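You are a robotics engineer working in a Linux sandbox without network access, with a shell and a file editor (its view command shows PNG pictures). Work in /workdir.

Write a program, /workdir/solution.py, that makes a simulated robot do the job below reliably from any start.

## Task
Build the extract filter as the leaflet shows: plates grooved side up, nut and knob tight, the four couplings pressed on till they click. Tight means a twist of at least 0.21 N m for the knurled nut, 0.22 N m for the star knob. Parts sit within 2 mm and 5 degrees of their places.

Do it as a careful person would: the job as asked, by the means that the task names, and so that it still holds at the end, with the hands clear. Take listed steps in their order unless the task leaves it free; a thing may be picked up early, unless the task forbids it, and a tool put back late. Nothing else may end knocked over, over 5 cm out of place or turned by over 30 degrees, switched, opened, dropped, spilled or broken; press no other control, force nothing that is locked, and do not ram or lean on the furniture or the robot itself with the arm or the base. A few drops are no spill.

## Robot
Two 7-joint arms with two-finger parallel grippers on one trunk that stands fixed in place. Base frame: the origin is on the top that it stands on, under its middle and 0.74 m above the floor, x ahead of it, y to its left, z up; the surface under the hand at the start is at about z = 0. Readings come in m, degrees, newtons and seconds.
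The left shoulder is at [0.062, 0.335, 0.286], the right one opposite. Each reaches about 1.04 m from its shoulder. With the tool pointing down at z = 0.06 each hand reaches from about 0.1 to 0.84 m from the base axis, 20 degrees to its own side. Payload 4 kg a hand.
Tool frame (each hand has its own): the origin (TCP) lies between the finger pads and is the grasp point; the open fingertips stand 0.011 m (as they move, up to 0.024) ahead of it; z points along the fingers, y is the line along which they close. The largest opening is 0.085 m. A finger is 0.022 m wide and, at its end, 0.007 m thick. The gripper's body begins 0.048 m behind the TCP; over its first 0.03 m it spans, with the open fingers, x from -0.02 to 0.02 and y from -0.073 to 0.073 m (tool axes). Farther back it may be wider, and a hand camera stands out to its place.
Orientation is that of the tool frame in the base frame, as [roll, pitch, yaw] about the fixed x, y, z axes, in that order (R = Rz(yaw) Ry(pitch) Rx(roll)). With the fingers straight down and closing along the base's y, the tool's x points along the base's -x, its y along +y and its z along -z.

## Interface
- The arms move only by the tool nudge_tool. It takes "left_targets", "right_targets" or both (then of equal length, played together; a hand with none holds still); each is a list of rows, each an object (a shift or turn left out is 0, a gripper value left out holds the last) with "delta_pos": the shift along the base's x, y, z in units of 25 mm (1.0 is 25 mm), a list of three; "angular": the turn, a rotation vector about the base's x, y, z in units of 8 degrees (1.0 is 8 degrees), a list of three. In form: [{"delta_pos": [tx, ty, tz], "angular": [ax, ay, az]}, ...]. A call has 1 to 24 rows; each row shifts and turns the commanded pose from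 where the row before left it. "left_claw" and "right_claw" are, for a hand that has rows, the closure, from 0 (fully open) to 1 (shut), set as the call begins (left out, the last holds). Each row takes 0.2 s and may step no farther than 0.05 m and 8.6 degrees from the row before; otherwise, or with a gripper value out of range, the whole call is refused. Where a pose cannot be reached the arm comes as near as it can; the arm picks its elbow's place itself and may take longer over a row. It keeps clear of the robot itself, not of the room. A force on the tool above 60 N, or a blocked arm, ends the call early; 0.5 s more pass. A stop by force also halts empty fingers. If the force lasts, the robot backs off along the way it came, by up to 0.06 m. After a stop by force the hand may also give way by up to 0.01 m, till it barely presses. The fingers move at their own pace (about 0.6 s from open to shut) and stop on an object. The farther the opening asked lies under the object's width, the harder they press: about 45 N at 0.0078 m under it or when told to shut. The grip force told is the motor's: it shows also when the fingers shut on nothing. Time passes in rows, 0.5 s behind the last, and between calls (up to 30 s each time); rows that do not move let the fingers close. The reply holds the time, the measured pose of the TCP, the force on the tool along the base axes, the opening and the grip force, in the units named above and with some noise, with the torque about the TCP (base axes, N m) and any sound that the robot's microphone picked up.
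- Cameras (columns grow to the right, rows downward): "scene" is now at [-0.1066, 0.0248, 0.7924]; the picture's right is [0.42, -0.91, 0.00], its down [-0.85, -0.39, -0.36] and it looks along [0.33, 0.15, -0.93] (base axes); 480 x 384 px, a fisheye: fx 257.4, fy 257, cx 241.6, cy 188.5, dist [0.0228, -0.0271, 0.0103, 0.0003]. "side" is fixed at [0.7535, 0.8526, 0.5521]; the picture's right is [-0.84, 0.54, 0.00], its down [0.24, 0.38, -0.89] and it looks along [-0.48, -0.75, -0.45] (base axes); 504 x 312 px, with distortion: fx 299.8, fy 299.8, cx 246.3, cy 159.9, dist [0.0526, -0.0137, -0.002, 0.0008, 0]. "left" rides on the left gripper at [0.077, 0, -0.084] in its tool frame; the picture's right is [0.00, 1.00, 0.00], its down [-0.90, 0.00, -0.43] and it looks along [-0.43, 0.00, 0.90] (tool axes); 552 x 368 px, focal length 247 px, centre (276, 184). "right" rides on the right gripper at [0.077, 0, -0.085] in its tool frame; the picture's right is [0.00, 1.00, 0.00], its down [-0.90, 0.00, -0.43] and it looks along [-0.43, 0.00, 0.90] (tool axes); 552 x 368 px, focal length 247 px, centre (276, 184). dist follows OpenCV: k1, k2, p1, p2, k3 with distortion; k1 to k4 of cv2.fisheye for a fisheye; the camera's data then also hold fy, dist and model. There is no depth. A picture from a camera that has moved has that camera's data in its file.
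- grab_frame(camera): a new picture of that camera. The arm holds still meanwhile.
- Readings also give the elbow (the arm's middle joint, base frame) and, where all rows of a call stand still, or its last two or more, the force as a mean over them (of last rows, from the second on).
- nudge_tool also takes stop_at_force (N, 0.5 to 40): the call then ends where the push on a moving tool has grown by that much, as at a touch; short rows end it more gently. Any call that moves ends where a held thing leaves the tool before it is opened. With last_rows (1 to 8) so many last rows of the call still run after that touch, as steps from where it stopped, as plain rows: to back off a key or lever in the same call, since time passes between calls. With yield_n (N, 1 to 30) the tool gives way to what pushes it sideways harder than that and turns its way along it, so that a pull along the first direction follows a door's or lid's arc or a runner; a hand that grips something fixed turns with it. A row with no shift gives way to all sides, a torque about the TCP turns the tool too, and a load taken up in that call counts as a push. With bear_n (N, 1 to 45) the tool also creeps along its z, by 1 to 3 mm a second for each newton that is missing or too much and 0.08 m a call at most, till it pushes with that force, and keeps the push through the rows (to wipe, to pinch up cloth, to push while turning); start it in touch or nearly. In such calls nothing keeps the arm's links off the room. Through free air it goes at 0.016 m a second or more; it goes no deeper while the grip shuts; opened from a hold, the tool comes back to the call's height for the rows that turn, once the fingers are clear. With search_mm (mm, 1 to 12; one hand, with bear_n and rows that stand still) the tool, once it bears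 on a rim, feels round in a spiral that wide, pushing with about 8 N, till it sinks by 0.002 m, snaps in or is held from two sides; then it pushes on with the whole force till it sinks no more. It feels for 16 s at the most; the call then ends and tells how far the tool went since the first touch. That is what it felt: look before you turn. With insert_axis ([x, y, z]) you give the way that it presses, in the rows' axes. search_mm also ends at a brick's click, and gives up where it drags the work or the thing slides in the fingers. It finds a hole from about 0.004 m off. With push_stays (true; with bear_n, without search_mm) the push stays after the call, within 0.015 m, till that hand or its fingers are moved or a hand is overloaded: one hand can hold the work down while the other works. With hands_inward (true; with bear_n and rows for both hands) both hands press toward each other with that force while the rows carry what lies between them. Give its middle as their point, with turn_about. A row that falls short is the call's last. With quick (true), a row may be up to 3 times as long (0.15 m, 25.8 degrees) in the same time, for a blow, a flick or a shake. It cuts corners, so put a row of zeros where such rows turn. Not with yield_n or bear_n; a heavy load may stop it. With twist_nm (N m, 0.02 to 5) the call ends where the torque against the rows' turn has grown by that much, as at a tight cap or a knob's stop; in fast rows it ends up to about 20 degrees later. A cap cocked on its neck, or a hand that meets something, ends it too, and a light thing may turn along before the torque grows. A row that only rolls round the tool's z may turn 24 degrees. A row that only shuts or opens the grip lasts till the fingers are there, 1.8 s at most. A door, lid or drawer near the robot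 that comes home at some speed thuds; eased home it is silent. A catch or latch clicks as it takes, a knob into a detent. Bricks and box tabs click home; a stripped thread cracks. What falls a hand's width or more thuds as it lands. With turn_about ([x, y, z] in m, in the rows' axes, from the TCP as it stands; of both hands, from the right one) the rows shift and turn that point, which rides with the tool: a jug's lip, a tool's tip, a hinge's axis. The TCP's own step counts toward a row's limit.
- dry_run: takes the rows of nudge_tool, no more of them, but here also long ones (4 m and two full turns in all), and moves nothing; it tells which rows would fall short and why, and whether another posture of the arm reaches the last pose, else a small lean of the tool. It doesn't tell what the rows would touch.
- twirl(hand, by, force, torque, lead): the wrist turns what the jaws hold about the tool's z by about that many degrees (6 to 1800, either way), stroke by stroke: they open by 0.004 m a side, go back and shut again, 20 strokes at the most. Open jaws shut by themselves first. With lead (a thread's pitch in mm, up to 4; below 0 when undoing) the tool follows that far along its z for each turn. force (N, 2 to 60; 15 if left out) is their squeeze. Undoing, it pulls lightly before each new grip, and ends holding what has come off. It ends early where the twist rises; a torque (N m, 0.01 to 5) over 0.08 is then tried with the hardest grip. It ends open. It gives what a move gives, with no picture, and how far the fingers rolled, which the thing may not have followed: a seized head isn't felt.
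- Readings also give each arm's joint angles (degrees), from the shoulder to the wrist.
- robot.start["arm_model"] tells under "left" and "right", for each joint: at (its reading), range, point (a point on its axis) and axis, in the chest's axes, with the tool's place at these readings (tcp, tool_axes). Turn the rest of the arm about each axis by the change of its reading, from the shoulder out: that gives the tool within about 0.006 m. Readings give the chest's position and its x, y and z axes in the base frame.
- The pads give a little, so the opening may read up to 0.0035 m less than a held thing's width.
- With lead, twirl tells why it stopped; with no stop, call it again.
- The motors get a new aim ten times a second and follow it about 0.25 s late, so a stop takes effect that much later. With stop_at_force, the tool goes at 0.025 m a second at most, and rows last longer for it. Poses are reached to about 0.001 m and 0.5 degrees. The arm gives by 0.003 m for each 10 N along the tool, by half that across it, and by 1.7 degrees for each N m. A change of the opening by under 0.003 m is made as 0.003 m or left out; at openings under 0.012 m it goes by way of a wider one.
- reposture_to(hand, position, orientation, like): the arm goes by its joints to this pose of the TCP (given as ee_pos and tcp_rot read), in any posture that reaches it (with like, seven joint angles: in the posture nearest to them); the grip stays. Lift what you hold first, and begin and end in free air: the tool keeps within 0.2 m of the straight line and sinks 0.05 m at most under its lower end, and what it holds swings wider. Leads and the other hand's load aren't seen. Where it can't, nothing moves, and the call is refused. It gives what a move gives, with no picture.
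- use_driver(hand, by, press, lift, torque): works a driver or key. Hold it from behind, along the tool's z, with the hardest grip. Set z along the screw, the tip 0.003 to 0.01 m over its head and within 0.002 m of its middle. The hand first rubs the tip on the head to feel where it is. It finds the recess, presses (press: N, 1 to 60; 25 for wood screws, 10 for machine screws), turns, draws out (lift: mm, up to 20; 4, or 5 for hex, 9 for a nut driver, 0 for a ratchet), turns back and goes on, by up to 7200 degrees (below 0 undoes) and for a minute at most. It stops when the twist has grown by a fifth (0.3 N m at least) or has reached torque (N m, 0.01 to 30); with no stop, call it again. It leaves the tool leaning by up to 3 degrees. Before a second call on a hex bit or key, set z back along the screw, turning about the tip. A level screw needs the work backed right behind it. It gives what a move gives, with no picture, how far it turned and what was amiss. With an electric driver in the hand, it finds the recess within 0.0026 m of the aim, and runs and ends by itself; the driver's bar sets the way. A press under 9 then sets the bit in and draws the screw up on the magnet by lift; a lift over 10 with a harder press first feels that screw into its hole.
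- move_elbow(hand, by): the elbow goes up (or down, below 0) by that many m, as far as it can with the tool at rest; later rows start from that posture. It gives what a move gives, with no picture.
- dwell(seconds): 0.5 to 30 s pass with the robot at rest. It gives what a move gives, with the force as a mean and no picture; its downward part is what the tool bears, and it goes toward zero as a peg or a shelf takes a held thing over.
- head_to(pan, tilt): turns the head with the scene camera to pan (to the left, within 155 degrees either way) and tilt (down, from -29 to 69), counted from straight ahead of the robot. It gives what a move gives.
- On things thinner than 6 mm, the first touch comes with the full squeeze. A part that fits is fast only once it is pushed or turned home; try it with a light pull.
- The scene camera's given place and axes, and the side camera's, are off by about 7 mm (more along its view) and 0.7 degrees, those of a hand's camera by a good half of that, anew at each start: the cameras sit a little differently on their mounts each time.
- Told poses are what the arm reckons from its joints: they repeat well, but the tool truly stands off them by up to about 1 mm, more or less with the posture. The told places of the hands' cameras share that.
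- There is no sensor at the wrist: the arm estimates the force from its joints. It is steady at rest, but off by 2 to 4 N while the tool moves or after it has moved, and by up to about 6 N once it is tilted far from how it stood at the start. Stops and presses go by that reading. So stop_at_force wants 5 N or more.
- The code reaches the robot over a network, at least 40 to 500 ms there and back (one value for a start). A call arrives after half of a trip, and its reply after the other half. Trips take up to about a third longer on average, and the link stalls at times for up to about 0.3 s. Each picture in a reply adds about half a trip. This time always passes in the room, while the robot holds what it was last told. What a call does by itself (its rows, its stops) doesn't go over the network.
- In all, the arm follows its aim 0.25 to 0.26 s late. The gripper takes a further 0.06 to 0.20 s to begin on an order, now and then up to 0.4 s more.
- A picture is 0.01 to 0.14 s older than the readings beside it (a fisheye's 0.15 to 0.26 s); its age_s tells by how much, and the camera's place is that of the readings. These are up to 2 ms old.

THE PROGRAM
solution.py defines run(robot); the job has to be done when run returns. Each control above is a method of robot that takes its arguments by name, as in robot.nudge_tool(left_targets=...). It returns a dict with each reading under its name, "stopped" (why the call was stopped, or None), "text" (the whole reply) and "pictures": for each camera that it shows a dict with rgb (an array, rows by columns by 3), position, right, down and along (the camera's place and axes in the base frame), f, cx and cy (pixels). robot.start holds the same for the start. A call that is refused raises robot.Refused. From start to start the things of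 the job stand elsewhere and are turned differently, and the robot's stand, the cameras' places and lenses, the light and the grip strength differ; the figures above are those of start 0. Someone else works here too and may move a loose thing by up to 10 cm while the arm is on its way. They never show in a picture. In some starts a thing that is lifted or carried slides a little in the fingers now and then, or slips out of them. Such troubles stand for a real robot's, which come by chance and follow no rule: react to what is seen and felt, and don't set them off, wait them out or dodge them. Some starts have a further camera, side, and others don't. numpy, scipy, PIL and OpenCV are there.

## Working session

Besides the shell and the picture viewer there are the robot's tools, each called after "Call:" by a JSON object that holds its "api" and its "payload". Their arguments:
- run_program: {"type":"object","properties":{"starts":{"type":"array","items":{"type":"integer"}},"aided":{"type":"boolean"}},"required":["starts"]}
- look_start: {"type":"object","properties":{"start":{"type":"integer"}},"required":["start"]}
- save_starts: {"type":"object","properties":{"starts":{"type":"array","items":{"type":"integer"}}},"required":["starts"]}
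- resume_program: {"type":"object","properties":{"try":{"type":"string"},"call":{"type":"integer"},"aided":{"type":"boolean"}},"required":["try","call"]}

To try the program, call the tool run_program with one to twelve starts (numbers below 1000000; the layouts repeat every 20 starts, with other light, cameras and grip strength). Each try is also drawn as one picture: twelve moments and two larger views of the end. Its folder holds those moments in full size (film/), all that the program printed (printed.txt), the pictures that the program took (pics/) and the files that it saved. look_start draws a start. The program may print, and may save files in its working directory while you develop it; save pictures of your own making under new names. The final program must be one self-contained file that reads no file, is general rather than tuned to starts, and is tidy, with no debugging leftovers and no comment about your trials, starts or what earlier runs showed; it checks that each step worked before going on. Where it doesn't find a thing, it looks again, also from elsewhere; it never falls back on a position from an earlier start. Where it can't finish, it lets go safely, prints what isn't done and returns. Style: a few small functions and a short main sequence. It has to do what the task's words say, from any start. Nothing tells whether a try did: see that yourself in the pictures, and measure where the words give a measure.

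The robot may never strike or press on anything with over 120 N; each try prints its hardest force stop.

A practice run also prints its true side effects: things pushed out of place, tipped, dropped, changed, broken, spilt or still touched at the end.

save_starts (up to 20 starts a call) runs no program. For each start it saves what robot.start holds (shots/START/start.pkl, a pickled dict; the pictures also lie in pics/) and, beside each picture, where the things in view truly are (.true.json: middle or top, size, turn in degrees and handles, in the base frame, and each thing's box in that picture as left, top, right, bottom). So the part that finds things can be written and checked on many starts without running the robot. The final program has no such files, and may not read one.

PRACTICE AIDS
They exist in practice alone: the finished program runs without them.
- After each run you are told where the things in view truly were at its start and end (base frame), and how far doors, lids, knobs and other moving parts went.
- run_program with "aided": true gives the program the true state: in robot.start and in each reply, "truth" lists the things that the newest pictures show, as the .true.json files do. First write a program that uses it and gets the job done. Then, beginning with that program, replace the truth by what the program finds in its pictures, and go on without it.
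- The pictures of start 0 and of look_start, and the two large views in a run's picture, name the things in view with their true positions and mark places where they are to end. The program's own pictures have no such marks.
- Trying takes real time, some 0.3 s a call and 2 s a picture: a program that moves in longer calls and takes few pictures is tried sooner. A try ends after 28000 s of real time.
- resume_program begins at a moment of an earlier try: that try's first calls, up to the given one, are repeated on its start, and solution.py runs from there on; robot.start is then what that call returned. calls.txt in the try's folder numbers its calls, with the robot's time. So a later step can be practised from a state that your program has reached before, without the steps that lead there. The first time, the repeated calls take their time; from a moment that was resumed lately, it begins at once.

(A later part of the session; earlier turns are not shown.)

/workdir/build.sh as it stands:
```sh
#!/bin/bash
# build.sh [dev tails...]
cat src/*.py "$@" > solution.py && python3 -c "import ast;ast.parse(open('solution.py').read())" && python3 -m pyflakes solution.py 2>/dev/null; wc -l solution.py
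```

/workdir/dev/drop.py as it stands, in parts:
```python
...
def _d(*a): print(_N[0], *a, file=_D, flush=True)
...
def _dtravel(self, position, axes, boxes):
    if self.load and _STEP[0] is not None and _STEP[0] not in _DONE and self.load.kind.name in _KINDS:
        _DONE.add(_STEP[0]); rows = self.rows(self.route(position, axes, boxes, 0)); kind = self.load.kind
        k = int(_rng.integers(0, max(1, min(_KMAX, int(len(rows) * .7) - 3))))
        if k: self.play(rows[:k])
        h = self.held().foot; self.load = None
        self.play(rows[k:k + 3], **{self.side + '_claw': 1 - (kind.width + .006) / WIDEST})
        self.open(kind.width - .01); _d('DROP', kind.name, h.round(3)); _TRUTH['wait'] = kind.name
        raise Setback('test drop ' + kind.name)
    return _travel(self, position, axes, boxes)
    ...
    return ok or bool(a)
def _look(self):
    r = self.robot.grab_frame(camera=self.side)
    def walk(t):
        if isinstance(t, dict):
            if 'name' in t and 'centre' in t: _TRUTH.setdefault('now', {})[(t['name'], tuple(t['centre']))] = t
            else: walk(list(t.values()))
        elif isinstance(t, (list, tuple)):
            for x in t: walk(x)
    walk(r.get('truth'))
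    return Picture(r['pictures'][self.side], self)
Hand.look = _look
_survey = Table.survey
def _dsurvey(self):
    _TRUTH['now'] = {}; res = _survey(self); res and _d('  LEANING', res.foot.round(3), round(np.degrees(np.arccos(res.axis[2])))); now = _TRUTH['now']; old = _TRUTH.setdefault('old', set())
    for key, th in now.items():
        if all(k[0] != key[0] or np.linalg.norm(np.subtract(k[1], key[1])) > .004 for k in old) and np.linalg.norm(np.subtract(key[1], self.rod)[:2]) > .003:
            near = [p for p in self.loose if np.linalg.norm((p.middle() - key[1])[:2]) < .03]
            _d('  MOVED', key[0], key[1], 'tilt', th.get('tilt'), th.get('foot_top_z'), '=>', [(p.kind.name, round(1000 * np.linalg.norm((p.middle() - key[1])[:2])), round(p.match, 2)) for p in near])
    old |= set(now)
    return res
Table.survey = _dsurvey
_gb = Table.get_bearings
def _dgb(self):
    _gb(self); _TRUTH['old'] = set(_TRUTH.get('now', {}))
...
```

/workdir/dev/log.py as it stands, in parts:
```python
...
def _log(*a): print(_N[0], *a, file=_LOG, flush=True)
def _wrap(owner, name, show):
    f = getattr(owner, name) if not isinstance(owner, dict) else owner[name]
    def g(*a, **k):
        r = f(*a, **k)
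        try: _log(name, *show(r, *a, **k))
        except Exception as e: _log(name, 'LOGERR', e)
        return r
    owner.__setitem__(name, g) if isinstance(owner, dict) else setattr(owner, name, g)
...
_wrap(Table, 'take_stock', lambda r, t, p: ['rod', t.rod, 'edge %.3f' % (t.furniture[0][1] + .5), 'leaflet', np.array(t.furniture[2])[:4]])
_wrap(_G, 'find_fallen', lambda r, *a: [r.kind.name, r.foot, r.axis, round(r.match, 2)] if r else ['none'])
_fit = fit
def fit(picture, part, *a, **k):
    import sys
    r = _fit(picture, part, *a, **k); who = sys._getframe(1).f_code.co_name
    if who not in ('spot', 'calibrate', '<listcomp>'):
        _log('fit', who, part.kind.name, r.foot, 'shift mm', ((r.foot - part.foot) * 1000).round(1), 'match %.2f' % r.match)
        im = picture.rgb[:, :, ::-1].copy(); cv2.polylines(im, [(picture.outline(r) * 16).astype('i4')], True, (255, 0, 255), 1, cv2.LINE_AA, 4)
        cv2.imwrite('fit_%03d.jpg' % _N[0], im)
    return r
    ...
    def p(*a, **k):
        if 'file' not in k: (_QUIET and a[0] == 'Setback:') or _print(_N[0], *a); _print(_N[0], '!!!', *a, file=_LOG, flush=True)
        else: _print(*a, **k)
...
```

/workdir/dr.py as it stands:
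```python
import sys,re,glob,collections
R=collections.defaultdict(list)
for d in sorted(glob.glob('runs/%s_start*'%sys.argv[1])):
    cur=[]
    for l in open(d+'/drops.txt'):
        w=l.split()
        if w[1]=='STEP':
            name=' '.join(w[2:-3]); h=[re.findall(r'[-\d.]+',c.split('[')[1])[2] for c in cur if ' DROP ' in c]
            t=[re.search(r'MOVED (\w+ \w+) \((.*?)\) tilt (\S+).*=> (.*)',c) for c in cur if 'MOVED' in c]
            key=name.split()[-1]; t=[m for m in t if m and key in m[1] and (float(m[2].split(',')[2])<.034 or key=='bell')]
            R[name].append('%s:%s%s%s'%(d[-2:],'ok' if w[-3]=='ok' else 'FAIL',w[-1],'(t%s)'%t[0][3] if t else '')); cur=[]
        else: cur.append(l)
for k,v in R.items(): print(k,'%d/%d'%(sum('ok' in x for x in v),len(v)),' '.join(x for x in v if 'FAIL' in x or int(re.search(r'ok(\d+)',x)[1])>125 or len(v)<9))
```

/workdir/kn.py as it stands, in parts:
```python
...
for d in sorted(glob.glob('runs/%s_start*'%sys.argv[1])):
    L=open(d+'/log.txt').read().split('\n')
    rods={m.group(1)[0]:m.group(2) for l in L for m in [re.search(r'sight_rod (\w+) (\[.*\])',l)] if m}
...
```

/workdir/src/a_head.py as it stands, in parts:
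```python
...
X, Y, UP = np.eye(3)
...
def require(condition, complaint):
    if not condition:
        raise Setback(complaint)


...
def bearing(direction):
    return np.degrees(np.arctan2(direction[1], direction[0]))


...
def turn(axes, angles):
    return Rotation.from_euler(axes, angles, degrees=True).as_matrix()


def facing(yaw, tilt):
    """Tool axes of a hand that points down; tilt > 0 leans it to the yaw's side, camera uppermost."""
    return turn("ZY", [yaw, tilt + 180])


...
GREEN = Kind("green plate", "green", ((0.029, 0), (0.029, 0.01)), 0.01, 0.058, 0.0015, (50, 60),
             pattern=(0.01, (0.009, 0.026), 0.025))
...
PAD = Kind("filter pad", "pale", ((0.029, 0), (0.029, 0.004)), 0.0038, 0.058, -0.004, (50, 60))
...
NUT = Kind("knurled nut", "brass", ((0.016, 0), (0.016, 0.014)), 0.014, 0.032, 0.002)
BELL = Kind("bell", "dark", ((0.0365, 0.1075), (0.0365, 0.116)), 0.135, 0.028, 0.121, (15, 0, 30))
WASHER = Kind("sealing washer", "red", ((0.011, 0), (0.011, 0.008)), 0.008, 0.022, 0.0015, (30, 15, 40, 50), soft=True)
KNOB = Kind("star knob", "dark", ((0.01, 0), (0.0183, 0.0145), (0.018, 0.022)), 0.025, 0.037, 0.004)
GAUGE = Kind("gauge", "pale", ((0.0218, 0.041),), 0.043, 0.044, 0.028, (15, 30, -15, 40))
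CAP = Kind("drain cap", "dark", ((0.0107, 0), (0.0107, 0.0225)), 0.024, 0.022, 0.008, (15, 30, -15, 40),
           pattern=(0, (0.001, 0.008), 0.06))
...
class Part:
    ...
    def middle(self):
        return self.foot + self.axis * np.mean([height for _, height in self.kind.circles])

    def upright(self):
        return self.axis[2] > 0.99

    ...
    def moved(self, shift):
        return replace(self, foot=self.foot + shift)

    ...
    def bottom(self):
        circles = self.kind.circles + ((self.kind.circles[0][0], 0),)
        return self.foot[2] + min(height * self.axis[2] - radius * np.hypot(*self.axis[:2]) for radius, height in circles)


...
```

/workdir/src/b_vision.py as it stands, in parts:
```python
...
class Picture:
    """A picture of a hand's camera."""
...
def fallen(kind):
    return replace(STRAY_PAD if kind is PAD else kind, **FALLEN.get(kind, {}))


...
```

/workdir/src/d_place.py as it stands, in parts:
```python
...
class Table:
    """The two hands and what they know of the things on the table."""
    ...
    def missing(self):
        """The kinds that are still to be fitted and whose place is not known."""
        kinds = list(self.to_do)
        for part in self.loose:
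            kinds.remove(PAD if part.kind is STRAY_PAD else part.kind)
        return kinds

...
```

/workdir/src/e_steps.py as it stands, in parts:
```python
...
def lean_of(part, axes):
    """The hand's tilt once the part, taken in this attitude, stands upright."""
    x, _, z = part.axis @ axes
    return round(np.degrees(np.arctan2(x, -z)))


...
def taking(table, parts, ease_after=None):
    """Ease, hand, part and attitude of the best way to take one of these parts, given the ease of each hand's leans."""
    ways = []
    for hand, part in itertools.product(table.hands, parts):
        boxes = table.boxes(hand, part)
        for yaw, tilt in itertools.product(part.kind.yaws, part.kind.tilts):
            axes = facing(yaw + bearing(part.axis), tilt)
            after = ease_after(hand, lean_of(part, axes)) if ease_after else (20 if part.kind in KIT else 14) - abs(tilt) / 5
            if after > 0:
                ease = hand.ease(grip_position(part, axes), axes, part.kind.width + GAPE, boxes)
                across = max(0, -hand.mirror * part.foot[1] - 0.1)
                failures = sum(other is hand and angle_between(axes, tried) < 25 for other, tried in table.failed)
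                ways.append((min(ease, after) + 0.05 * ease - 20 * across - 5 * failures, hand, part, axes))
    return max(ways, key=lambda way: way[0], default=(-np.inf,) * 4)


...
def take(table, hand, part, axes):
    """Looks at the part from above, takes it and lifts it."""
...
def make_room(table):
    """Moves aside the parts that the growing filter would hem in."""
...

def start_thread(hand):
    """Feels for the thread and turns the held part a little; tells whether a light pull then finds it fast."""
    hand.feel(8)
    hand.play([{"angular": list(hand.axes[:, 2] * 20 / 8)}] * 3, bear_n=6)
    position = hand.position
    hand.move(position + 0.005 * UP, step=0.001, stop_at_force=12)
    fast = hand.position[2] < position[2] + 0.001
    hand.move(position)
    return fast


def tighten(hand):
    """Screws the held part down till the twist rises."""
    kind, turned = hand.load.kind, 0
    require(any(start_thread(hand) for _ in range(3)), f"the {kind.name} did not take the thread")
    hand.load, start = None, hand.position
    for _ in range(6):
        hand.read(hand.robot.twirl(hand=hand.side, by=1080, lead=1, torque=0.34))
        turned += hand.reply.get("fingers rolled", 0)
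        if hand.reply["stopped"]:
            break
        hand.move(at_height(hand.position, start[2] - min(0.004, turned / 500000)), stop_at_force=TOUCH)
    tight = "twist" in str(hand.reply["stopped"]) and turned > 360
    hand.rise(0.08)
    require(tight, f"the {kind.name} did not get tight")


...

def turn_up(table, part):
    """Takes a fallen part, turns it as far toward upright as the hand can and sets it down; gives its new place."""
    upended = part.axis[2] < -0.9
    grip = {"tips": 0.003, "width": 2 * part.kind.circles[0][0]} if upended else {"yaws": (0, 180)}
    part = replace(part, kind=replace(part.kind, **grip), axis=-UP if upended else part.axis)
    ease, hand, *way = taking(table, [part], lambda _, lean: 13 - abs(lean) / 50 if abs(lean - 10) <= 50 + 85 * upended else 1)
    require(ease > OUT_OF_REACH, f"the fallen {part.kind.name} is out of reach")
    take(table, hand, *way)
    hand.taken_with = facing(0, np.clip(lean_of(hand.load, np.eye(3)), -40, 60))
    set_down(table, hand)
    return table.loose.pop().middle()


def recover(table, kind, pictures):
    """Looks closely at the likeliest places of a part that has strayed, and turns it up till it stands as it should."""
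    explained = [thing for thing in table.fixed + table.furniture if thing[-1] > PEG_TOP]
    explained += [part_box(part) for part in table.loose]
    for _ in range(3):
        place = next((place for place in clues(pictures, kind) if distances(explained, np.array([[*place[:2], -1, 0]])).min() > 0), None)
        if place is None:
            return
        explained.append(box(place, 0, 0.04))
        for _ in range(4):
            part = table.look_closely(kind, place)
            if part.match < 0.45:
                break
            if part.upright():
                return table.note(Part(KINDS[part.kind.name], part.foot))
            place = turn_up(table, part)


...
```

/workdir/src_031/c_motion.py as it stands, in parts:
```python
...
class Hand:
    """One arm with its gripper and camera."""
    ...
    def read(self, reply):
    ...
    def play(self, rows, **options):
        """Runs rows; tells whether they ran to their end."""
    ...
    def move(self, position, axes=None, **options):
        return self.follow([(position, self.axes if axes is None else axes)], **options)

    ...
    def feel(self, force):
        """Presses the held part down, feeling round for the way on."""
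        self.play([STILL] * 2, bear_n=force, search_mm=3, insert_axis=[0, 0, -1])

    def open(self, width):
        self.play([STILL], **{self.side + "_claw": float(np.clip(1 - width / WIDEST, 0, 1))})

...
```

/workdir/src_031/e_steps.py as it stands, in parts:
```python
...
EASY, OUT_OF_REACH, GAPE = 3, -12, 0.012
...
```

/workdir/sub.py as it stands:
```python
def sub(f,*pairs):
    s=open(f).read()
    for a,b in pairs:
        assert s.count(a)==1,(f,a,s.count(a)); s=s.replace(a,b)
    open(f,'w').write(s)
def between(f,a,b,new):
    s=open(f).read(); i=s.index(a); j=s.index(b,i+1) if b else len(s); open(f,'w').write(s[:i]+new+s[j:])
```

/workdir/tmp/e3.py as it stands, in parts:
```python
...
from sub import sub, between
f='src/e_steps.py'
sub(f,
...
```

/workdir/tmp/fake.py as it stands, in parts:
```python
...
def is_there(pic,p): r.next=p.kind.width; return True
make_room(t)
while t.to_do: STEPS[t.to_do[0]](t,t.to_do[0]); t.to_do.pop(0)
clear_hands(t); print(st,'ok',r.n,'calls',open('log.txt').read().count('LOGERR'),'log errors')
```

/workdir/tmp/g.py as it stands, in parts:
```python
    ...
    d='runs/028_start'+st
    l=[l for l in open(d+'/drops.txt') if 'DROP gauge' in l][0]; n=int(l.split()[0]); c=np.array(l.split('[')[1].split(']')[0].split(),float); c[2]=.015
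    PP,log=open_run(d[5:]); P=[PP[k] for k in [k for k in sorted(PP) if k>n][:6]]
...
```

```bash
cd /workdir; python3 - <<'E'
from sub import *
between('src/e_steps.py','def start_thread','def tighten','''def start_thread(hand):
    """Feels for the thread and turns the held part a little; tells whether a light pull then finds it fast."""
    above = hand.position + 0.002 * UP, hand.axes
    hand.feel(8)
    hand.play([{"angular": list(hand.axes[:, 2] * 20 / 8)}] * 3, bear_n=6)
    turned = hand.position, hand.axes
    hand.move(hand.position + 0.005 * UP, step=0.001, stop_at_force=12)
    fast = hand.position[2] < turned[0][2] + 0.001
    hand.move(*(turned if fast else above))
    return fast


''')
sub('dev/log.py',("_wrap(_G, 'find_fallen', lambda r, *a: [r.kind.name, r.foot, r.axis, round(r.match, 2)] if r else ['none'])",
"""_wrap(Table, 'look_closely', lambda r, t, k, p: [r.kind.name, p, '=>', r.middle(), r.axis, round(r.match, 2)])
_wrap(_G, 'start_thread', lambda r, h: [r, h.joints[6]])
_wrap(_G, 'has_stayed', lambda r, P, p: [] if r else [p.kind.name, p.foot, 'GONE'])"""),
("    if who not in ('spot', 'calibrate', '<listcomp>'):","    if who not in ('spot', 'calibrate', '<listcomp>', '<genexpr>'):"),
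("        try: _log(name, *show(r, *a, **k))","        try:\n            s = show(r, *a, **k)\n            if s: _log(name, *s)"))
between('dev/drop.py','def _look(self)',None,'''def _look(self):
    r = self.robot.grab_frame(camera=self.side)
    def walk(t):
        if isinstance(t, dict):
            if 'name' in t and 'centre' in t: _TRUTH.setdefault('now', {})[(t['name'], tuple(t['centre']))] = t
            else: walk(list(t.values()))
        elif isinstance(t, (list, tuple)):
            for x in t: walk(x)
    walk(r.get('truth'))
    return Picture(r['pictures'][self.side], self)
Hand.look = _look
_closely = Table.look_closely
def _dclosely(self, kind, place):
    _TRUTH['now'] = {}; n = _N[0]; p = _closely(self, kind, place)
    near = [(k[0], k[1], t.get('tilt')) for k, t in _TRUTH['now'].items() if np.linalg.norm((place - k[1])[:2]) < .045]
    _d('  LOOK', n, kind.name, p.middle().round(3), 'tilt %d match %.2f' % (np.degrees(np.arccos(np.clip(p.axis[2], -1, 1))), p.match), near[:3])
    return p
Table.look_closely = _dclosely
_again = look_again
def look_again(table):
    _TRUTH['now'] = {}; _again(table); _d('  AGAIN missing', [k.name for k in table.missing()])
_QUIET = True
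''')
s=open('tmp/fake.py').read()
s=s.replace("make_room(t)\n","_st0=start_thread; start_thread=lambda h:_st0(h) or True\nmake_room(t)\n")
open('tmp/fake.py','w').write(s)
E
./build.sh dev/log.py; python3 tmp/fake.py 30; time python3 tmp/t3.py
```

```text
1294 solution.py
0  sealing washer:1.00,0.69[0.43 0.45] star knob:1.00,0.62[0.32 0.24] drain cap:1.00,0.62[0.57 0.32]
1  knurled nut:1.00,0.88[0.4  0.53] drain cap:1.00,0.69[0.56 0.19]
2  drain cap:1.00,0.60[ 0.34 -0.09]
3  pressure disc:1.00,1.00[0.47 0.49] knurled nut:1.00,0.54[0.3  0.26] sealing washer:1.00,0.67[-0.    0.46] drain cap:1.00,0.67[ 0.53 -0.46]
4  knurled nut:1.00,0.85[0.54 0.61]
5  knurled nut:1.00,0.94[0.44 0.35] gauge:1.00,0.71[ 0.42 -0.56] drain cap:1.00,0.58[-0.01 -0.6 ]
6  knurled nut:1.00,0.92[0.46 0.43] gauge:1.00,0.58[ 0.36 -0.46] drain cap:1.00,0.62[ 0.34 -0.09]
7  drain cap:1.00,0.71[ 0.58 -0.6 ]
8  knurled nut:1.00,0.90[0.41 0.37] drain cap:1.00,0.96[ 0.58 -0.6 ]
9  knurled nut:1.00,0.96[0.42 0.37]
31  knurled nut:1.00,0.85[0.36 0.54] gauge:1.00,0.59[ 0.17 -0.56] drain cap:1.00,0.79[ 0.58 -0.6 ]
32  drain cap:1.00,0.69[ 0.58 -0.7 ]
33  knurled nut:1.00,0.77[-0.04  0.56]
34  pressure disc:1.00,0.54[ 0.44 -0.66] knurled nut:1.00,0.58[0.3  0.06] drain cap:1.00,0.73[ 0.53 -0.65]
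35  drain cap:1.00,0.54[ 0.35 -0.22]
36  drain cap:1.00,0.58[0.32 0.24]
37  knurled nut:1.00,0.88[0.3  0.42]
38  knurled nut:1.00,0.83[0.5  0.44] drain cap:1.00,0.79[ 0.53 -0.55]
39  gauge:1.00,0.71[ 0.42 -0.57]Traceback (most recent call last):
  File "/workdir/tmp/fake.py", line 34, in <module>
    while t.to_do: STEPS[t.to_do[0]](t,t.to_do[0]); t.to_do.pop(0)
                   ~~~~~~~~~~~~~~~~~^^^^^^^^^^^^^^
  File "<string>", line 1084, in screw_nut
  File "<string>", line 1070, in tighten
  File "<string>", line 1070, in <genexpr>
  File "/workdir/tmp/fake.py", line 32, in <lambda>
    _st0=start_thread; start_thread=lambda h:_st0(h) or True
                                             ~~~~^^^
  File "<string>", line 1240, in g
  File "<string>", line 1059, in start_thread
  File "<string>", line 1240, in g
  File "<string>", line 530, in play
  File "/workdir/tmp/fake.py", line 16, in nudge_tool
    d,a=np.array(row['delta_pos'])*.025,np.array(row.get('angular',[0,0,0]))*8; assert np.linalg.norm(d)<=.05 and np.linalg.norm(a)<=8.6
                 ~~~^^^^^^^^^^^^^
KeyError: 'delta_pos'

real	0m52.722s
user	0m51.098s
sys	0m1.211s
```

```bash
cd /workdir; python3 - <<'E'
from sub import *
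sub('tmp/fake.py',("np.array(row['delta_pos'])*.025","np.array(row.get('delta_pos',[0,0,0]))*.025"),("np.linalg.norm(a)<=8.6","np.linalg.norm(a)<=(8.6 if 'delta_pos' in row else 24)"))
E
python3 tmp/fake.py 30; sed -n 1,40p tmp/c32.py; sed -n 1,30p tmp/c34.py
```

```text
30 ok 411 calls 0 log errors
exec(open('tmp/rp.py').read())
def cases():
    for st in (30,31,33,34,35,36,37,39):
        P,log=open_run('032_start%d'%st); C,rod,along,fixed,furn=pickle.load(open('runs/032_start%d/cases.pkl'%st,'rb'))
        for name,t,sweep,close,loose in C: yield st,KINDS[name],t,[P[n] for n in sweep],[P[n] for n in close],[Part(KINDS[k],f,a) for k,f,a in loose],fixed,furn
def crop(p,at,parts=(),r=55,size=165):
    im=draw(p,parts); u,v=p.project(np.array(at)).astype(int); im=cv2.copyMakeBorder(im,200,200,200,200,0)
    u,v=np.clip(u,0,551),np.clip(v,0,367)
    return cv2.resize(im[v+200-r:v+200+r,u+200-r:u+200+r],(size,size),interpolation=cv2.INTER_CUBIC)
def sheet(rows,f='tmp/v.png'):
    n=max(map(len,rows)); cv2.imwrite(f,np.vstack([np.hstack(r+[r[0]*0]*(n-len(r))) for r in rows]))
if __name__=='__main__':
    rows=[]
    for st,k,t,S,C,*_ in cases():
        if (st,k) in ((30,KNOB),(31,KNOB),(34,GAUGE),(30,GREEN),(37,GREEN),(33,BELL)): rows.append([crop(p,t['centre'],r=130 if k is BELL else 55) for p in C]); print(st,t)
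    sheet(rows)
exec(open('tmp/c32.py').read().split("if __name__")[0])
import time
rows=[]
for st,k,t,S,C,loose,fixed,furn in cases():
    if not C: continue
    K=replace(k,**FALLEN.get(k,{})); c=np.array(t['centre']); t0=time.time()
    B=np.array([b for b in fixed+furn if b[-1]>.027])
    pl=[p for p in strays(S,K) if distances(B,np.array([[*p[:2],-1,0]])).min()>0 and all(np.linalg.norm((p-o.middle())[:2])>o.radius() for o in loose)]
    e=[int(1000*np.linalg.norm((p-c)[:2])) for p in pl]
    good=[p for p in pl if np.linalg.norm((p-c)[:2])<.04]; place=good[0] if good else c
    q=pose_of(C,K,place)
    print(st,k.name,'cands',e[:4],'views',len(C),'tilt',t['tilt'],'->',int(np.degrees(np.arccos(q.axis[2]))),'err',((q.foot+q.axis*k.height/2-c)*1000).round(),'m %.2f'%q.match,'%.1fs'%(time.time()-t0))
    rows.append(crop(C[0],c,[q],r=130 if k is BELL else 55,size=140))
sheet([rows[i:i+7] for i in range(0,len(rows),7)])
```

```bash
cd /workdir; cat > tmp/fake2.py <<'E'
src=open('tmp/fake.py').read().split("_st0=start_thread")[0]; exec(src)
def is_there(pic,p): r.next=p.kind.width; return True
rng=np.random.default_rng(1)
for kind,tilt in ((KNOB,66),(KNOB,180),(GAUGE,68),(GAUGE,180),(CAP,90),(CAP,180),(BELL,90),(GREEN,180),(GREEN,90),(PAD,20),(PAD,90),(NUT,90),(WASHER,90)):
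    keep=list(t.loose); me=[p for p in t.loose if p.kind is kind][0]; t.loose.remove(me); K=fallen(kind)
    p=Part(K,np.array([.42,-.1,0]),turn('ZY',[rng.uniform(0,360),tilt])@UP); p=p.moved(-p.bottom()*UP); s='%s %d:'%(kind.name,tilt)
    for i in range(4):
        if p.upright(): break
        keep2=[]; o=set_down
        def set_down(table,hand,e=None):
            s0=' lean %d'%lean_of(hand.load,np.eye(3)); o(table,hand,e); keep2.append((s0,table.loose[-1]))
        try: turn_up(t,p)
        except Setback as e: s+=' '+str(e); break
        finally: set_down=o
        s0,q=keep2[0]; a=np.degrees(np.arccos(np.clip(q.axis[2],-1,1))); s+=s0+' -> tilt %d z %.3f'%(a,q.bottom())
        ax=UP if a<15 else turn('ZY',[bearing(q.axis),66 if kind in (KNOB,GAUGE) else 90])@UP
        p=Part(K,q.foot,ax); p=p.moved(-p.bottom()*UP)
    print(s); t.loose=keep
E
python3 tmp/fake2.py 30
```

```text
star knob 66: lean 31 -> tilt 0 z 0.000
star knob 180: lean 140 -> tilt 80 z 0.000 lean -101 -> tilt 60 z 0.000 lean 26 -> tilt 0 z 0.000
gauge 68: lean -83 -> tilt 43 z -0.007 lean 51 -> tilt 0 z -0.000
gauge 180: lean 140 -> tilt 80 z -0.005 lean -106 -> tilt 66 z -0.010 lean -106 -> tilt 66 z -0.010 lean -106 -> tilt 66 z -0.010
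drain cap 90: lean 50 -> tilt 0 z -0.000
drain cap 180: lean 140 -> tilt 80 z 0.000 lean -125 -> tilt 84 z 0.000 lean -130 -> tilt 90 z 0.000 lean -130 -> tilt 90 z 0.000
bell 90: lean 60 -> tilt 0 z -0.000
green plate 180: lean 140 -> tilt 80 z 0.000 lean -120 -> tilt 80 z -0.000 lean 55 -> tilt 0 z -0.000
green plate 90: lean 60 -> tilt 0 z 0.000
filter pad 20: lean 20 -> tilt 0 z 0.000
filter pad 90: lean 90 -> tilt 30 z 0.000 lean -105 -> tilt 65 z -0.000 lean -105 -> tilt 65 z 0.000 lean -105 -> tilt 65 z 0.000
knurled nut 90: lean 60 -> tilt 0 z 0.000
sealing washer 90: lean 60 -> tilt 0 z 0.000
```

```bash
cd /workdir; python3 - <<'E'
from sub import *
between('src/e_steps.py','def turn_up','def recover','''def righting(_, lean):
    """What a grip at that lean is worth: most if the hand can then turn the part upright, little if hardly at all."""
    return np.interp(abs(lean - 10), [0, 50, 51, 135, 136], [13, 12, 4, 3, 0.5])


def turn_up(table, part):
    """Takes a fallen part, turns it as far toward upright as the hand can and sets it down; gives its new place."""
    if part.axis[2] < -0.9:
        part = Part(replace(part.kind, tips=0.003, width=2 * part.kind.circles[0][0]), part.foot, -UP)
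    ease, hand, *way = taking(table, [part], righting)
    require(ease > OUT_OF_REACH, f"the fallen {part.kind.name} is out of reach")
    take(table, hand, *way)
    lean = lean_of(hand.load, np.eye(3))
    hand.taken_with = facing(0, np.clip(lean, -40, 60))
    set_down(table, hand, None if -40 <= lean <= 60 else righting)
    return table.loose.pop().middle()


''')
sub('src/e_steps.py',("""        for yaw, tilt in itertools.product(part.kind.yaws, part.kind.tilts):
""","""        yaws = part.kind.yaws if part.kind.lies or abs(part.axis[2]) > 0.99 else (0, 180)
        for yaw, tilt in itertools.product(yaws, part.kind.tilts):
"""))
E
./build.sh dev/log.py; time python3 tmp/fake2.py 30;  python3 tmp/fake2.py 33
```

```text
1300 solution.py
star knob 66: lean 31 -> tilt 0 z 0.000
star knob 180: lean 140 -> tilt 80 z 0.000 lean 26 -> tilt 0 z -0.000
gauge 68: lean -83 -> tilt 43 z -0.007 lean 31 -> tilt 0 z -0.000
gauge 180: lean 140 -> tilt 80 z -0.005 lean -106 -> tilt 66 z -0.010 lean 26 -> tilt 0 z -0.000
drain cap 90: lean 50 -> tilt 0 z -0.000
drain cap 180: lean 140 -> tilt 80 z 0.000 lean -125 -> tilt 84 z 0.000 lean 55 -> tilt 0 z -0.000
bell 90: lean 60 -> tilt 0 z -0.000
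green plate 180: lean 140 -> tilt 80 z 0.000 lean -120 -> tilt 80 z -0.000 lean 55 -> tilt 0 z -0.000
green plate 90: lean 60 -> tilt 0 z 0.000
filter pad 20: lean 20 -> tilt 0 z 0.000
filter pad 90: lean 90 -> tilt 30 z 0.000 lean -105 -> tilt 65 z 0.000 lean -105 -> tilt 65 z -0.000 lean -105 -> tilt 65 z -0.000
knurled nut 90: lean 60 -> tilt 0 z -0.000
sealing washer 90: lean 60 -> tilt 0 z 0.000
star knob 66: lean 81 -> tilt 21 z -0.000 lean 81 -> tilt 20 z -0.000 lean 81 -> tilt 20 z -0.000 lean 81 -> tilt 20 z -0.000
star knob 180: lean 140 -> tilt 80 z 0.000 lean 36 -> tilt 0 z -0.000
gauge 68: lean 128 -> tilt 68 z -0.010 lean -106 -> tilt 66 z -0.010 lean 26 -> tilt 0 z -0.000
gauge 180: lean 140 -> tilt 80 z -0.005 lean 51 -> tilt 0 z -0.000
drain cap 90: lean -125 -> tilt 84 z -0.000 lean 50 -> tilt 0 z -0.000
drain cap 180: lean 145 -> tilt 85 z 0.000 lean -105 -> tilt 65 z -0.000 lean 50 -> tilt 0 z -0.000
bell 90: lean 60 -> tilt 0 z -0.000
green plate 180: lean 145 -> tilt 85 z 0.000 lean -105 -> tilt 65 z -0.000 lean 60 -> tilt 0 z 0.000
green plate 90: lean 105 -> tilt 45 z 0.000 lean 90 -> tilt 30 z 0.000 lean 90 -> tilt 30 z 0.000 lean -105 -> tilt 65 z -0.000
filter pad 20: lean 20 -> tilt 0 z -0.000
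filter pad 90: lean 75 -> tilt 15 z 0.000 lean 90 -> tilt 30 z 0.000 lean -105 -> tilt 65 z 0.000 lean -90 -> tilt 49 z 0.000
knurled nut 90: lean 105 -> tilt 45 z 0.000 lean -90 -> tilt 50 z 0.000 lean 50 -> tilt 0 z 0.000
sealing washer 90: lean -120 -> tilt 80 z -0.000 lean 50 -> tilt 0 z -0.000
real	0m13.949s
user	0m13.999s
sys	0m0.176s
```

```bash
cd /workdir; sed -i 's/^_KINDS = .*/_KINDS = set(KINDS) - {STRAY_PAD.name}; _KMAX = 12/' dev/drop.py; ./build.sh dev/log.py dev/drop.py; python3 -c "
import os; os.chdir('tmp'); exec(open('../solution.py').read())"
```

```text
1346 solution.py
```

Call:
{"api": "run_program", "payload": {"starts": [31,33,34,35,36,37,39,28], "aided": true}}

```text
start 31: the program ran to its end; ended at 5916 s after 2947 calls; force stops 0; side effects: none; picture: runs/033_start31/film.png
truly, at the start (base frame, m): outlet plate middle [0.2, -0.473, 0.005], turned 57.0 degrees; filter pad middle [0.288, 0.411, 0.019], turned -102.0 degrees; inlet plate middle [0.374, -0.006, 0.005], turned -100.0 degrees; filter pad middle [0.269, 0.325, 0.019], turned -102.0 degrees; outlet plate middle [0.515, -0.263, 0.005], turned 56.0 degrees; filter pad middle [0.25, 0.239, 0.019], turned -102.0 degrees; inlet plate middle [0.386, -0.41, 0.005], turned 170.0 degrees; filter pad middle [0.356, 0.352, 0.019], turned -102.0 degrees; outlet plate middle [0.158, -0.341, 0.005], turned 64.0 degrees; filter pad middle [0.338, 0.266, 0.019], turned -102.0 degrees; pressure disc middle [0.298, -0.203, 0.005], turned 143.0 degrees; filter bell middle [0.159, -0.015, 0.068], turned -66.0 degrees; sealing washer middle [0.323, -0.306, 0.004], turned 119.0 degrees; knurled nut middle [0.397, -0.234, 0.007], turned 98.0 degrees; star knob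 middle [0.111, -0.239, 0.013], turned 43.0 degrees; inlet tail middle [0.56, 0.427, 0.011], turned -12.0 degrees
truly, at the end (base frame, m):

start 33: the program ran to its end; ended at 5425 s after 2248 calls; force stops 0; side effects: none; picture: runs/033_start33/film.png
truly, at the start (base frame, m): outlet plate middle [0.094, 0.076, 0.005], turned -36.0 degrees; filter pad middle [0.202, 0.604, 0.019], turned -88.0 degrees; inlet plate middle [0.263, -0.286, 0.005], turned 142.0 degrees; filter pad middle [0.205, 0.517, 0.019], turned -88.0 degrees; outlet plate middle [0.131, -0.051, 0.005], turned -27.0 degrees; filter pad middle [0.208, 0.429, 0.019], turned -88.0 degrees; inlet plate middle [0.232, -0.062, 0.005], turned 13.0 degrees; filter pad middle [0.284, 0.563, 0.019], turned -88.0 degrees; outlet plate middle [0.354, -0.161, 0.005], turned -47.0 degrees; filter pad middle [0.287, 0.475, 0.019], turned -88.0 degrees; pressure disc middle [0.183, -0.149, 0.005], turned 2.0 degrees; filter bell middle [0.351, -0.036, 0.068], turned -124.0 degrees; sealing washer middle [0.388, 0.057, 0.004], turned -65.0 degrees; knurled nut middle [0.54, -0.126, 0.007], turned 12.0 degrees; star knob middle [0.472, -0.231, 0.013], turned 81.0 degrees; inlet tail middle [0.272, 0.345, 0.011], turned -83.0 degrees
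truly, at the end (base frame, m): outlet plate middle [0.24, 0.16, 0.041], turned -57.0 degrees; filter pad middle [0.24, 0.16, 0.09], turned 74.0 degrees; inlet plate middle [0.24, 0.16, 0.083], turned 8.0 degrees; filter pad middle [0.24, 0.159, 0.076], turned 47.0 degrees; outlet plate middle [0.24, 0.16, 0.069], turned -108.0 degrees; filter pad middle [0.239, 0.16, 0.104], turned -32.0 degrees; inlet plate middle [0.24, 0.16, 0.055], turned -100.0 degrees; filter pad middle [0.24, 0.16, 0.062], turned -177.0 degrees; outlet plate middle [0.24, 0.16, 0.097], turned 50.0 degrees; filter pad middle [0.241, 0.16, 0.048], turned -36.0 degrees; pressure disc middle [0.24, 0.16, 0.111], turned -94.0 degrees; filter bell middle [0.24, 0.16, 0.096], turned 147.0 degrees; sealing washer middle [0.24, 0.16, 0.167], turned 162.0 degrees; knurled nut middle [0.24, 0.16, 0.123], turned -44.0 degrees; star knob middle [0.24, 0.16, 0.184], turned -55.0 degrees; inlet tail middle [0.241, 0.284, 0.057], turned 26.0 degrees

start 34: the program ran to its end; ended at 7277 s after 3390 calls; force stops 0; side effects: none; picture: runs/033_start34/film.png
truly, at the start (base frame, m): outlet plate middle [0.331, -0.047, 0.005], turned 150.0 degrees; filter pad middle [0.167, 0.371, 0.019], turned -87.0 degrees; inlet plate middle [0.188, -0.468, 0.005], turned -152.0 degrees; filter pad middle [0.171, 0.283, 0.019], turned -87.0 degrees; outlet plate middle [0.066, -0.205, 0.005], turned 159.0 degrees; filter pad middle [0.176, 0.195, 0.019], turned -87.0 degrees; inlet plate middle [0.352, -0.324, 0.005], turned -19.0 degrees; filter pad middle [0.249, 0.331, 0.019], turned -87.0 degrees; outlet plate middle [0.26, -0.328, 0.005], turned -121.0 degrees; filter pad middle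 [0.254, 0.243, 0.019], turned -87.0 degrees; pressure disc middle [0.302, -0.432, 0.005], turned -97.0 degrees; filter bell middle [0.246, -0.227, 0.068], turned 79.0 degrees; knurled nut middle [0.236, -0.564, 0.007], turned 0.0 degrees; star knob middle [0.351, -0.519, 0.013], turned -83.0 degrees; inlet tail middle [0.171, -0.093, 0.011], turned -132.0 degrees; pressure gauge middle [0.464, 0.343, 0.021], turned 135.0 degrees
truly, at the end (base frame, m): outlet plate middle [0.24, -0.04, 0.041], turned 114.0 degrees; filter pad middle [0.24, -0.04, 0.075], turned -42.0 degrees; inlet plate middle [0.24, -0.04, 0.082], turned -130.0 degrees; filter pad middle [0.24, -0.041, 0.103], turned 42.0 degrees; outlet plate middle [0.24, -0.04, 0.069], turned 113.0 degrees; filter pad middle [0.24, -0.04, 0.089], turned 28.0 degrees; inlet plate middle [0.241, -0.04, 0.055], turned -77.0 degrees; filter pad middle [0.24, -0.04, 0.062], turned -56.0 degrees; outlet plate middle [0.24, -0.04, 0.096], turned -172.0 degrees; filter pad middle [0.24, -0.04, 0.048], turned -80.0 degrees; pressure disc middle [0.24, -0.041, 0.11], turned -152.0 degrees; filter bell middle [0.454, -0.156, 0.037], turned 2.0 degrees; knurled nut middle [0.283, -0.576, 0.015], turned 71.0 degrees; star knob middle [0.24, -0.04, 0.183], turned 16.0 degrees; inlet tail middle [0.24, 0.086, 0.057], turned 20.0 degrees; pressure gauge middle [0.24, 0.035, 0.053], turned 175.0 degrees

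start 35: the program ran to its end; ended at 7196 s after 2930 calls; force stops 0; side effects: none; picture: runs/033_start35/film.png
truly, at the start (base frame, m): outlet plate middle [0.222, -0.502, 0.005], turned -160.0 degrees; filter pad middle [0.33, 0.325, 0.019], turned -106.0 degrees; inlet plate middle [0.276, -0.322, 0.005], turned -170.0 degrees; filter pad middle [0.306, 0.24, 0.019], turned -106.0 degrees; outlet plate middle [0.57, -0.399, 0.005], turned 56.0 degrees; filter pad middle [0.281, 0.156, 0.019], turned -106.0 degrees; inlet plate middle [0.47, -0.531, 0.005], turned 76.0 degrees; filter pad middle [0.395, 0.26, 0.019], turned -106.0 degrees; outlet plate middle [0.131, -0.192, 0.005], turned 8.0 degrees; filter pad middle [0.37, 0.176, 0.019], turned -106.0 degrees; pressure disc middle [0.41, -0.423, 0.005], turned -63.0 degrees; filter bell middle [0.39, -0.291, 0.068], turned -115.0 degrees; sealing washer middle [0.192, -0.299, 0.004], turned -41.0 degrees; knurled nut middle [0.274, -0.406, 0.007], turned 108.0 degrees; star knob middle [0.255, -0.591, 0.013], turned -172.0 degrees; inlet tail middle [0.356, -0.097, 0.011], turned -64.0 degrees
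truly, at the end (base frame, m): outlet plate middle [0.29, -0.09, 0.096], turned 47.0 degrees; filter pad middle [0.29, -0.09, 0.075], turned -81.0 degrees; inlet plate middle [0.29, -0.09, 0.082], turned -120.0 degrees; filter pad middle [0.291, -0.09, 0.062], turned -106.0 degrees; outlet plate middle [0.291, -0.09, 0.041], turned 145.0 degrees; filter pad middle [0.289, -0.09, 0.089], turned -153.0 degrees; inlet plate middle [0.291, -0.09, 0.055], turned 24.0 degrees; filter pad middle [0.29, -0.091, 0.103], turned -110.0 degrees; outlet plate middle [0.291, -0.09, 0.069], turned 22.0 degrees; filter pad middle [0.29, -0.089, 0.048], turned 4.0 degrees; pressure disc middle [0.29, -0.091, 0.11], turned 5.0 degrees; filter bell middle [0.29, -0.089, 0.096], turned 57.0 degrees; sealing washer middle [0.291, -0.09, 0.167], turned -14.0 degrees; knurled nut middle [0.29, -0.089, 0.122], turned -150.0 degrees; star knob middle [0.29, -0.09, 0.184], turned 7.0 degrees; inlet tail middle [0.29, 0.035, 0.056], turned 165.0 degrees

start 36: the program crashed; ended at 2247 s after 1135 calls; force stops 0; side effects: none; picture: runs/033_start36/film.png
truly, at the start (base frame, m): outlet plate middle [0.112, 0.127, 0.005], turned 3.0 degrees; filter pad middle [0.222, 0.544, 0.019], turned -103.0 degrees; inlet plate middle [0.263, -0.213, 0.005], turned -23.0 degrees; filter pad middle [0.203, 0.458, 0.019], turned -103.0 degrees; outlet plate middle [0.611, -0.2, 0.005], turned -82.0 degrees; filter pad middle [0.184, 0.372, 0.019], turned -103.0 degrees; inlet plate middle [0.42, -0.395, 0.005], turned 143.0 degrees; filter pad middle [0.291, 0.483, 0.019], turned -103.0 degrees; outlet plate middle [0.503, -0.169, 0.005], turned 84.0 degrees; filter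 pad middle [0.271, 0.398, 0.019], turned -103.0 degrees; pressure disc middle [0.405, -0.277, 0.005], turned 178.0 degrees; filter bell middle [0.406, 0.082, 0.068], turned -12.0 degrees; sealing washer middle [0.256, -0.375, 0.004], turned 90.0 degrees; knurled nut middle [0.212, -0.066, 0.007], turned -72.0 degrees; star knob middle [0.37, -0.162, 0.013], turned 36.0 degrees; inlet tail middle [0.218, 0.179, 0.011], turned -14.0 degrees
truly, at the end (base frame, m): outlet plate middle [0.29, 0.109, 0.096], turned -94.0 degrees; filter pad middle [0.29, 0.11, 0.048], turned 31.0 degrees; inlet plate middle [0.289, 0.11, 0.055], turned -138.0 degrees; filter pad middle [0.29, 0.11, 0.075], turned 49.0 degrees; outlet plate middle [0.29, 0.11, 0.041], turned -42.0 degrees; filter pad middle [0.151, 0.399, 0.01], turned -103.0 degrees; inlet plate middle [0.29, 0.109, 0.082], turned -2.0 degrees; filter pad middle [0.29, 0.11, 0.062], turned 55.0 degrees; outlet plate middle [0.29, 0.11, 0.069], turned -115.0 degrees; filter pad middle [0.29, 0.11, 0.089], turned -138.0 degrees; pressure disc middle [0.388, -0.275, 0.005], turned 173.0 degrees; filter bell middle [0.406, 0.082, 0.068], turned -12.0 degrees; sealing washer middle [0.256, -0.375, 0.004], turned 90.0 degrees; knurled nut middle [0.212, -0.066, 0.007], turned -72.0 degrees; star knob middle [0.37, -0.162, 0.013], turned 36.0 degrees; inlet tail middle [0.218, 0.179, 0.011], turned -14.0 degrees
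Traceback (most recent call last):
  File "solution.py", line 1295, in run
    _run(Counting())
    ~~~~^^^^^^^^^^^^
  File "solution.py", line 1231, in run
    while table.to_do and persist(table, STEPS[table.to_do[0]], table.to_do[0]):
                          ~~~~~~~^^^^^^^^^^^^^^^^^^^^^^^^^^^^^^^^^^^^^^^^^^^^^^
  File "solution.py", line 1322, in persist
    n = _N[0]; ok = _persist(table, step, *a)
                    ~~~~~~~~^^^^^^^^^^^^^^^^^
  File "solution.py", line 1219, in persist
    look_again(table)
    ~~~~~~~~~~^^^^^^^
  File "solution.py", line 1345, in look_again
    _TRUTH['now'] = {}; _again(table); _d('  AGAIN missing', [k.name for k in table.missing()])
                        ~~~~~~^^^^^^^
  File "solution.py", line 1204, in look_again
    for tail in gather(pictures, [kind for kind in table.missing() if kind.lies], table.loose)[len(table.loose):]:
                                                   ~~~~~~~~~~~~~^^
  File "solution.py", line 774, in missing
    kinds.remove(PAD if part.kind is STRAY_PAD else part.kind)
    ~~~~~~~~~~~~^^^^^^^^^^^^^^^^^^^^^^^^^^^^^^^^^^^^^^^^^^^^^^
ValueError: list.remove(x): x not in list

start 37: the program ran to its end; ended at 9074 s after 3660 calls; force stops 0; side effects: none; picture: runs/033_start37/film.png
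truly, at the start (base frame, m): outlet plate middle [0.199, -0.11, 0.005], turned -76.0 degrees; filter pad middle [0.235, 0.313, 0.019], turned -90.0 degrees; inlet plate middle [0.463, -0.366, 0.005], turned -84.0 degrees; filter pad middle [0.235, 0.225, 0.019], turned -90.0 degrees; outlet plate middle [0.207, -0.383, 0.005], turned -117.0 degrees; filter pad middle [0.235, 0.137, 0.019], turned -90.0 degrees; inlet plate middle [0.351, -0.57, 0.005], turned -101.0 degrees; filter pad middle [0.315, 0.269, 0.019], turned -90.0 degrees; outlet plate middle [0.489, -0.466, 0.005], turned 23.0 degrees; filter pad middle [0.315, 0.181, 0.019], turned -90.0 degrees; pressure disc middle [0.167, -0.493, 0.005], turned -119.0 degrees; filter bell middle [0.412, -0.278, 0.068], turned -87.0 degrees; sealing washer middle [0.385, -0.145, 0.004], turned -151.0 degrees; knurled nut middle [0.233, -0.306, 0.007], turned 137.0 degrees; star knob middle [0.303, -0.485, 0.013], turned 111.0 degrees; inlet tail middle [0.408, 0.282, 0.011], turned -160.0 degrees
truly, at the end (base frame, m):

start 39: the program ran to its end; ended at 5393 s after 2440 calls; force stops 0; side effects: none; picture: runs/033_start39/film.png
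truly, at the start (base frame, m): outlet plate middle [0.189, -0.199, 0.005], turned 171.0 degrees; filter pad middle [0.234, 0.376, 0.019], turned -89.0 degrees; inlet plate middle [0.4, -0.125, 0.005], turned 108.0 degrees; filter pad middle [0.235, 0.288, 0.019], turned -89.0 degrees; outlet plate middle [0.308, -0.397, 0.005], turned -141.0 degrees; filter pad middle [0.236, 0.2, 0.019], turned -89.0 degrees; inlet plate middle [0.443, -0.399, 0.005], turned 51.0 degrees; filter pad middle [0.314, 0.333, 0.019], turned -89.0 degrees; outlet plate middle [0.136, -0.072, 0.005], turned 92.0 degrees; filter pad middle [0.315, 0.245, 0.019], turned -89.0 degrees; pressure disc middle [0.539, -0.362, 0.005], turned -22.0 degrees; filter bell middle [0.351, -0.241, 0.068], turned -166.0 degrees; sealing washer middle [0.388, -0.324, 0.004], turned 29.0 degrees; knurled nut middle [0.421, -0.005, 0.007], turned 161.0 degrees; star knob middle [0.126, -0.418, 0.013], turned -139.0 degrees; inlet tail middle [0.065, 0.141, 0.011], turned -32.0 degrees
truly, at the end (base frame, m): outlet plate middle [0.291, 0.01, 0.069], turned 172.0 degrees; filter pad middle [0.291, 0.01, 0.076], turned -77.0 degrees; inlet plate middle [0.29, 0.01, 0.083], turned 15.0 degrees; filter pad middle [0.291, 0.01, 0.062], turned -89.0 degrees; outlet plate middle [0.291, 0.01, 0.097], turned -33.0 degrees; filter pad middle [0.29, 0.01, 0.048], turned -87.0 degrees; inlet plate middle [0.291, 0.01, 0.055], turned -59.0 degrees; filter pad middle [0.29, 0.01, 0.09], turned -177.0 degrees; outlet plate middle [0.29, 0.01, 0.041], turned 110.0 degrees; filter pad middle [0.29, 0.01, 0.104], turned -98.0 degrees; pressure disc middle [0.291, 0.01, 0.111], turned 71.0 degrees; filter bell middle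 [0.403, 0.05, 0.037], turned 90.0 degrees; sealing washer middle [0.29, 0.01, 0.134], turned -38.0 degrees; knurled nut middle [0.29, 0.01, 0.123], turned -112.0 degrees; star knob middle [0.29, 0.01, 0.183], turned -31.0 degrees; inlet tail middle [0.29, 0.135, 0.056], turned -127.0 degrees

start 28: the program ran to its end; ended at 6689 s after 2964 calls; force stops 0; side effects: none; picture: runs/033_start28/film.png
truly, at the start (base frame, m): outlet plate middle [0.454, -0.5, 0.005], turned -71.0 degrees; filter pad middle [0.221, 0.439, 0.019], turned -88.0 degrees; inlet plate middle [0.163, -0.265, 0.005], turned -151.0 degrees; filter pad middle [0.224, 0.351, 0.019], turned -88.0 degrees; outlet plate middle [0.2, -0.007, 0.005], turned 89.0 degrees; filter pad middle [0.227, 0.263, 0.019], turned -88.0 degrees; inlet plate middle [0.346, -0.482, 0.005], turned -59.0 degrees; filter pad middle [0.302, 0.398, 0.019], turned -88.0 degrees; outlet plate middle [0.357, -0.281, 0.005], turned -46.0 degrees; filter pad middle [0.306, 0.31, 0.019], turned -88.0 degrees; pressure disc middle [0.5, -0.372, 0.005], turned 119.0 degrees; filter bell middle [0.406, 0.015, 0.068], turned -179.0 degrees; sealing washer middle [0.318, -0.369, 0.004], turned 175.0 degrees; knurled nut middle [0.242, -0.306, 0.007], turned -173.0 degrees; star knob middle [0.234, -0.409, 0.013], turned 136.0 degrees; inlet tail middle [0.158, 0.07, 0.011], turned -152.0 degrees
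truly, at the end (base frame, m):
```

```bash
cd /workdir; python3 dr.py 033; for s in 31 33 34 35 36 37 39 28; do echo "== $s"; cat runs/033_start$s/printed.txt | head -5 | cut -c1-150; done
```

```text
green plate 23/24 28:ok179 31:ok135 37:FAIL226 39:ok164
filter pad 39/40 31:ok138 33:ok126 36:FAIL191 37:ok217
orange plate 16/16 28:ok257
pressure disc 7/7 28:ok83 31:ok88 33:ok99 34:ok91 35:ok123 37:ok191 39:ok85
knurled nut 3/7 28:ok95 31:FAIL548 33:ok149 34:FAIL567 35:FAIL538 37:FAIL595 39:ok96
bell 4/7 28:ok121 31:ok75 33:ok161 34:FAIL496 35:ok352 37:FAIL413 39:FAIL478
sealing washer 6/7 28:ok85 31:ok84 33:ok92 34:ok69 35:ok69 37:FAIL265 39:ok80
star knob 6/7 28:ok179 31:FAIL615 33:ok164 34:ok524 35:ok210 37:ok115 39:ok165
gauge 6/7 28:FAIL652 31:ok101 33:ok144 34:ok286 35:ok108 37:ok190 39:ok164
drain cap 4/7 28:FAIL474 31:ok102 33:ok343 34:ok234 35:FAIL416 37:FAIL478 39:ok209
red tail 7/7 28:ok76 31:ok79 33:ok96 34:ok88 35:ok78 37:ok79 39:ok101
blue tail 6/7 28:ok93 31:FAIL267 33:ok73 34:ok145 35:ok75 37:ok98 39:ok86
== 31
== 33
== 34
== 35
== 36
Traceback (most recent call last):
== 37
== 39
== 28
```

```bash
cd /workdir; cat > dv.py <<'E'
# dv.py run start name : the drops.txt block of a step + setbacks
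import sys,re
d='runs/%s_start%s'%(sys.argv[1],sys.argv[2]); L=open(d+'/drops.txt').read().split('\n'); sb=[l for l in open(d+'/log.txt') if '!!!' in l and 'test drop' not in l]
cur=[]; n0=0; mx=int(sys.argv[4]) if len(sys.argv)>4 else 12
for l in L+['99999 STEP end FAILED']:
    if not l: continue
    cur.append(l)
    if ' STEP ' in l:
        n=int(l.split()[0])
        if sys.argv[3] in l and ('FAILED' in l or len(sys.argv)>5):
            B=sorted(cur+[s.strip() for s in sb if n0<int(s.split()[0])<=n],key=lambda x:int(x.split()[0])); print('==',sys.argv[2])
            for b in B[:mx]: print(re.sub(r'\s+',' ',b).replace('!!! Setback: ','! ').replace('AGAIN missing','miss')[:170])
        cur=[]; n0=n
E
for s in 31 34 35 37; do python3 dv.py 033 $s nut 9; done
```

```text
== 31
1081 DROP knurled nut [ 0.394 -0.146 0.099]
1125 LOOK 1103 knurled nut [0.343 0.499 0.021] tilt 81 match 0.43 [('pressure gauge', (0.356, 0.503, 0.021), 0)]
1153 LOOK 1125 knurled nut [ 0.409 -0.174 0.016] tilt 89 match 0.85 [('knurled nut', (0.408, -0.174, 0.015), 90)]
1190 LOOK 1169 knurled nut [ 0.4 -0.24 0.008] tilt 1 match 0.92 []
1190 miss []
1220 ! the knurled nut did not take the thread
1259 miss []
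1289 ! the knurled nut did not take the thread
1319 miss []
== 34
988 DROP knurled nut [ 0.262 -0.569 0.19 ]
1015 LOOK 1010 knurled nut [ 0.285 -0.574 0.023] tilt 0 match 0.00 [('knurled nut', (0.283, -0.576, 0.015), 90)]
1037 LOOK 1015 knurled nut [ 0.302 -0.142 0.007] tilt 0 match 0.17 []
1062 LOOK 1037 knurled nut [0.298 0.062 0.016] tilt 89 match 0.34 []
1062 miss ['knurled nut']
1062 ! no knurled nut is to be seen
1106 LOOK 1101 knurled nut [ 0.285 -0.576 0.023] tilt 0 match 0.00 [('knurled nut', (0.283, -0.576, 0.015), 90)]
1127 LOOK 1106 knurled nut [ 0.3 -0.139 0.017] tilt 76 match 0.16 []
1141 ! the left hand did not reach its place
== 35
1088 DROP knurled nut [ 0.353 -0.322 0.176]
1140 LOOK 1114 bell [0.302 0.039 0.045] tilt 174 match 0.60 []
1146 ! the bell is not where it was
1208 LOOK 1186 bell [ 0.376 -0.249 0.092] tilt 0 match 0.94 [('filter bell', (0.376, -0.248, 0.068), 0)]
1232 LOOK 1208 knurled nut [ 0.4 -0.351 0.016] tilt 87 match 0.85 [('knurled nut', (0.399, -0.35, 0.015), 90)]
1270 LOOK 1252 knurled nut [ 0.323 -0.322 0.007] tilt 1 match 0.89 [('knurled nut', (0.323, -0.321, 0.007), 180)]
1270 miss []
1331 ! the knurled nut did not get tight
1355 miss ['knurled nut']
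== 37
1439 DROP knurled nut [ 0.236 -0.296 0.051]
1495 LOOK 1477 knurled nut [ 0.263 -0.262 0.008] tilt 2 match 0.92 []
1495 miss []
1529 ! the knurled nut did not take the thread
1560 miss []
1591 ! the knurled nut did not take the thread
1631 miss []
1670 ! the knurled nut did not get tight
1717 LOOK 1695 knurled nut [ 0.349 -0.187 0.007] tilt 0 match 0.19 []
```

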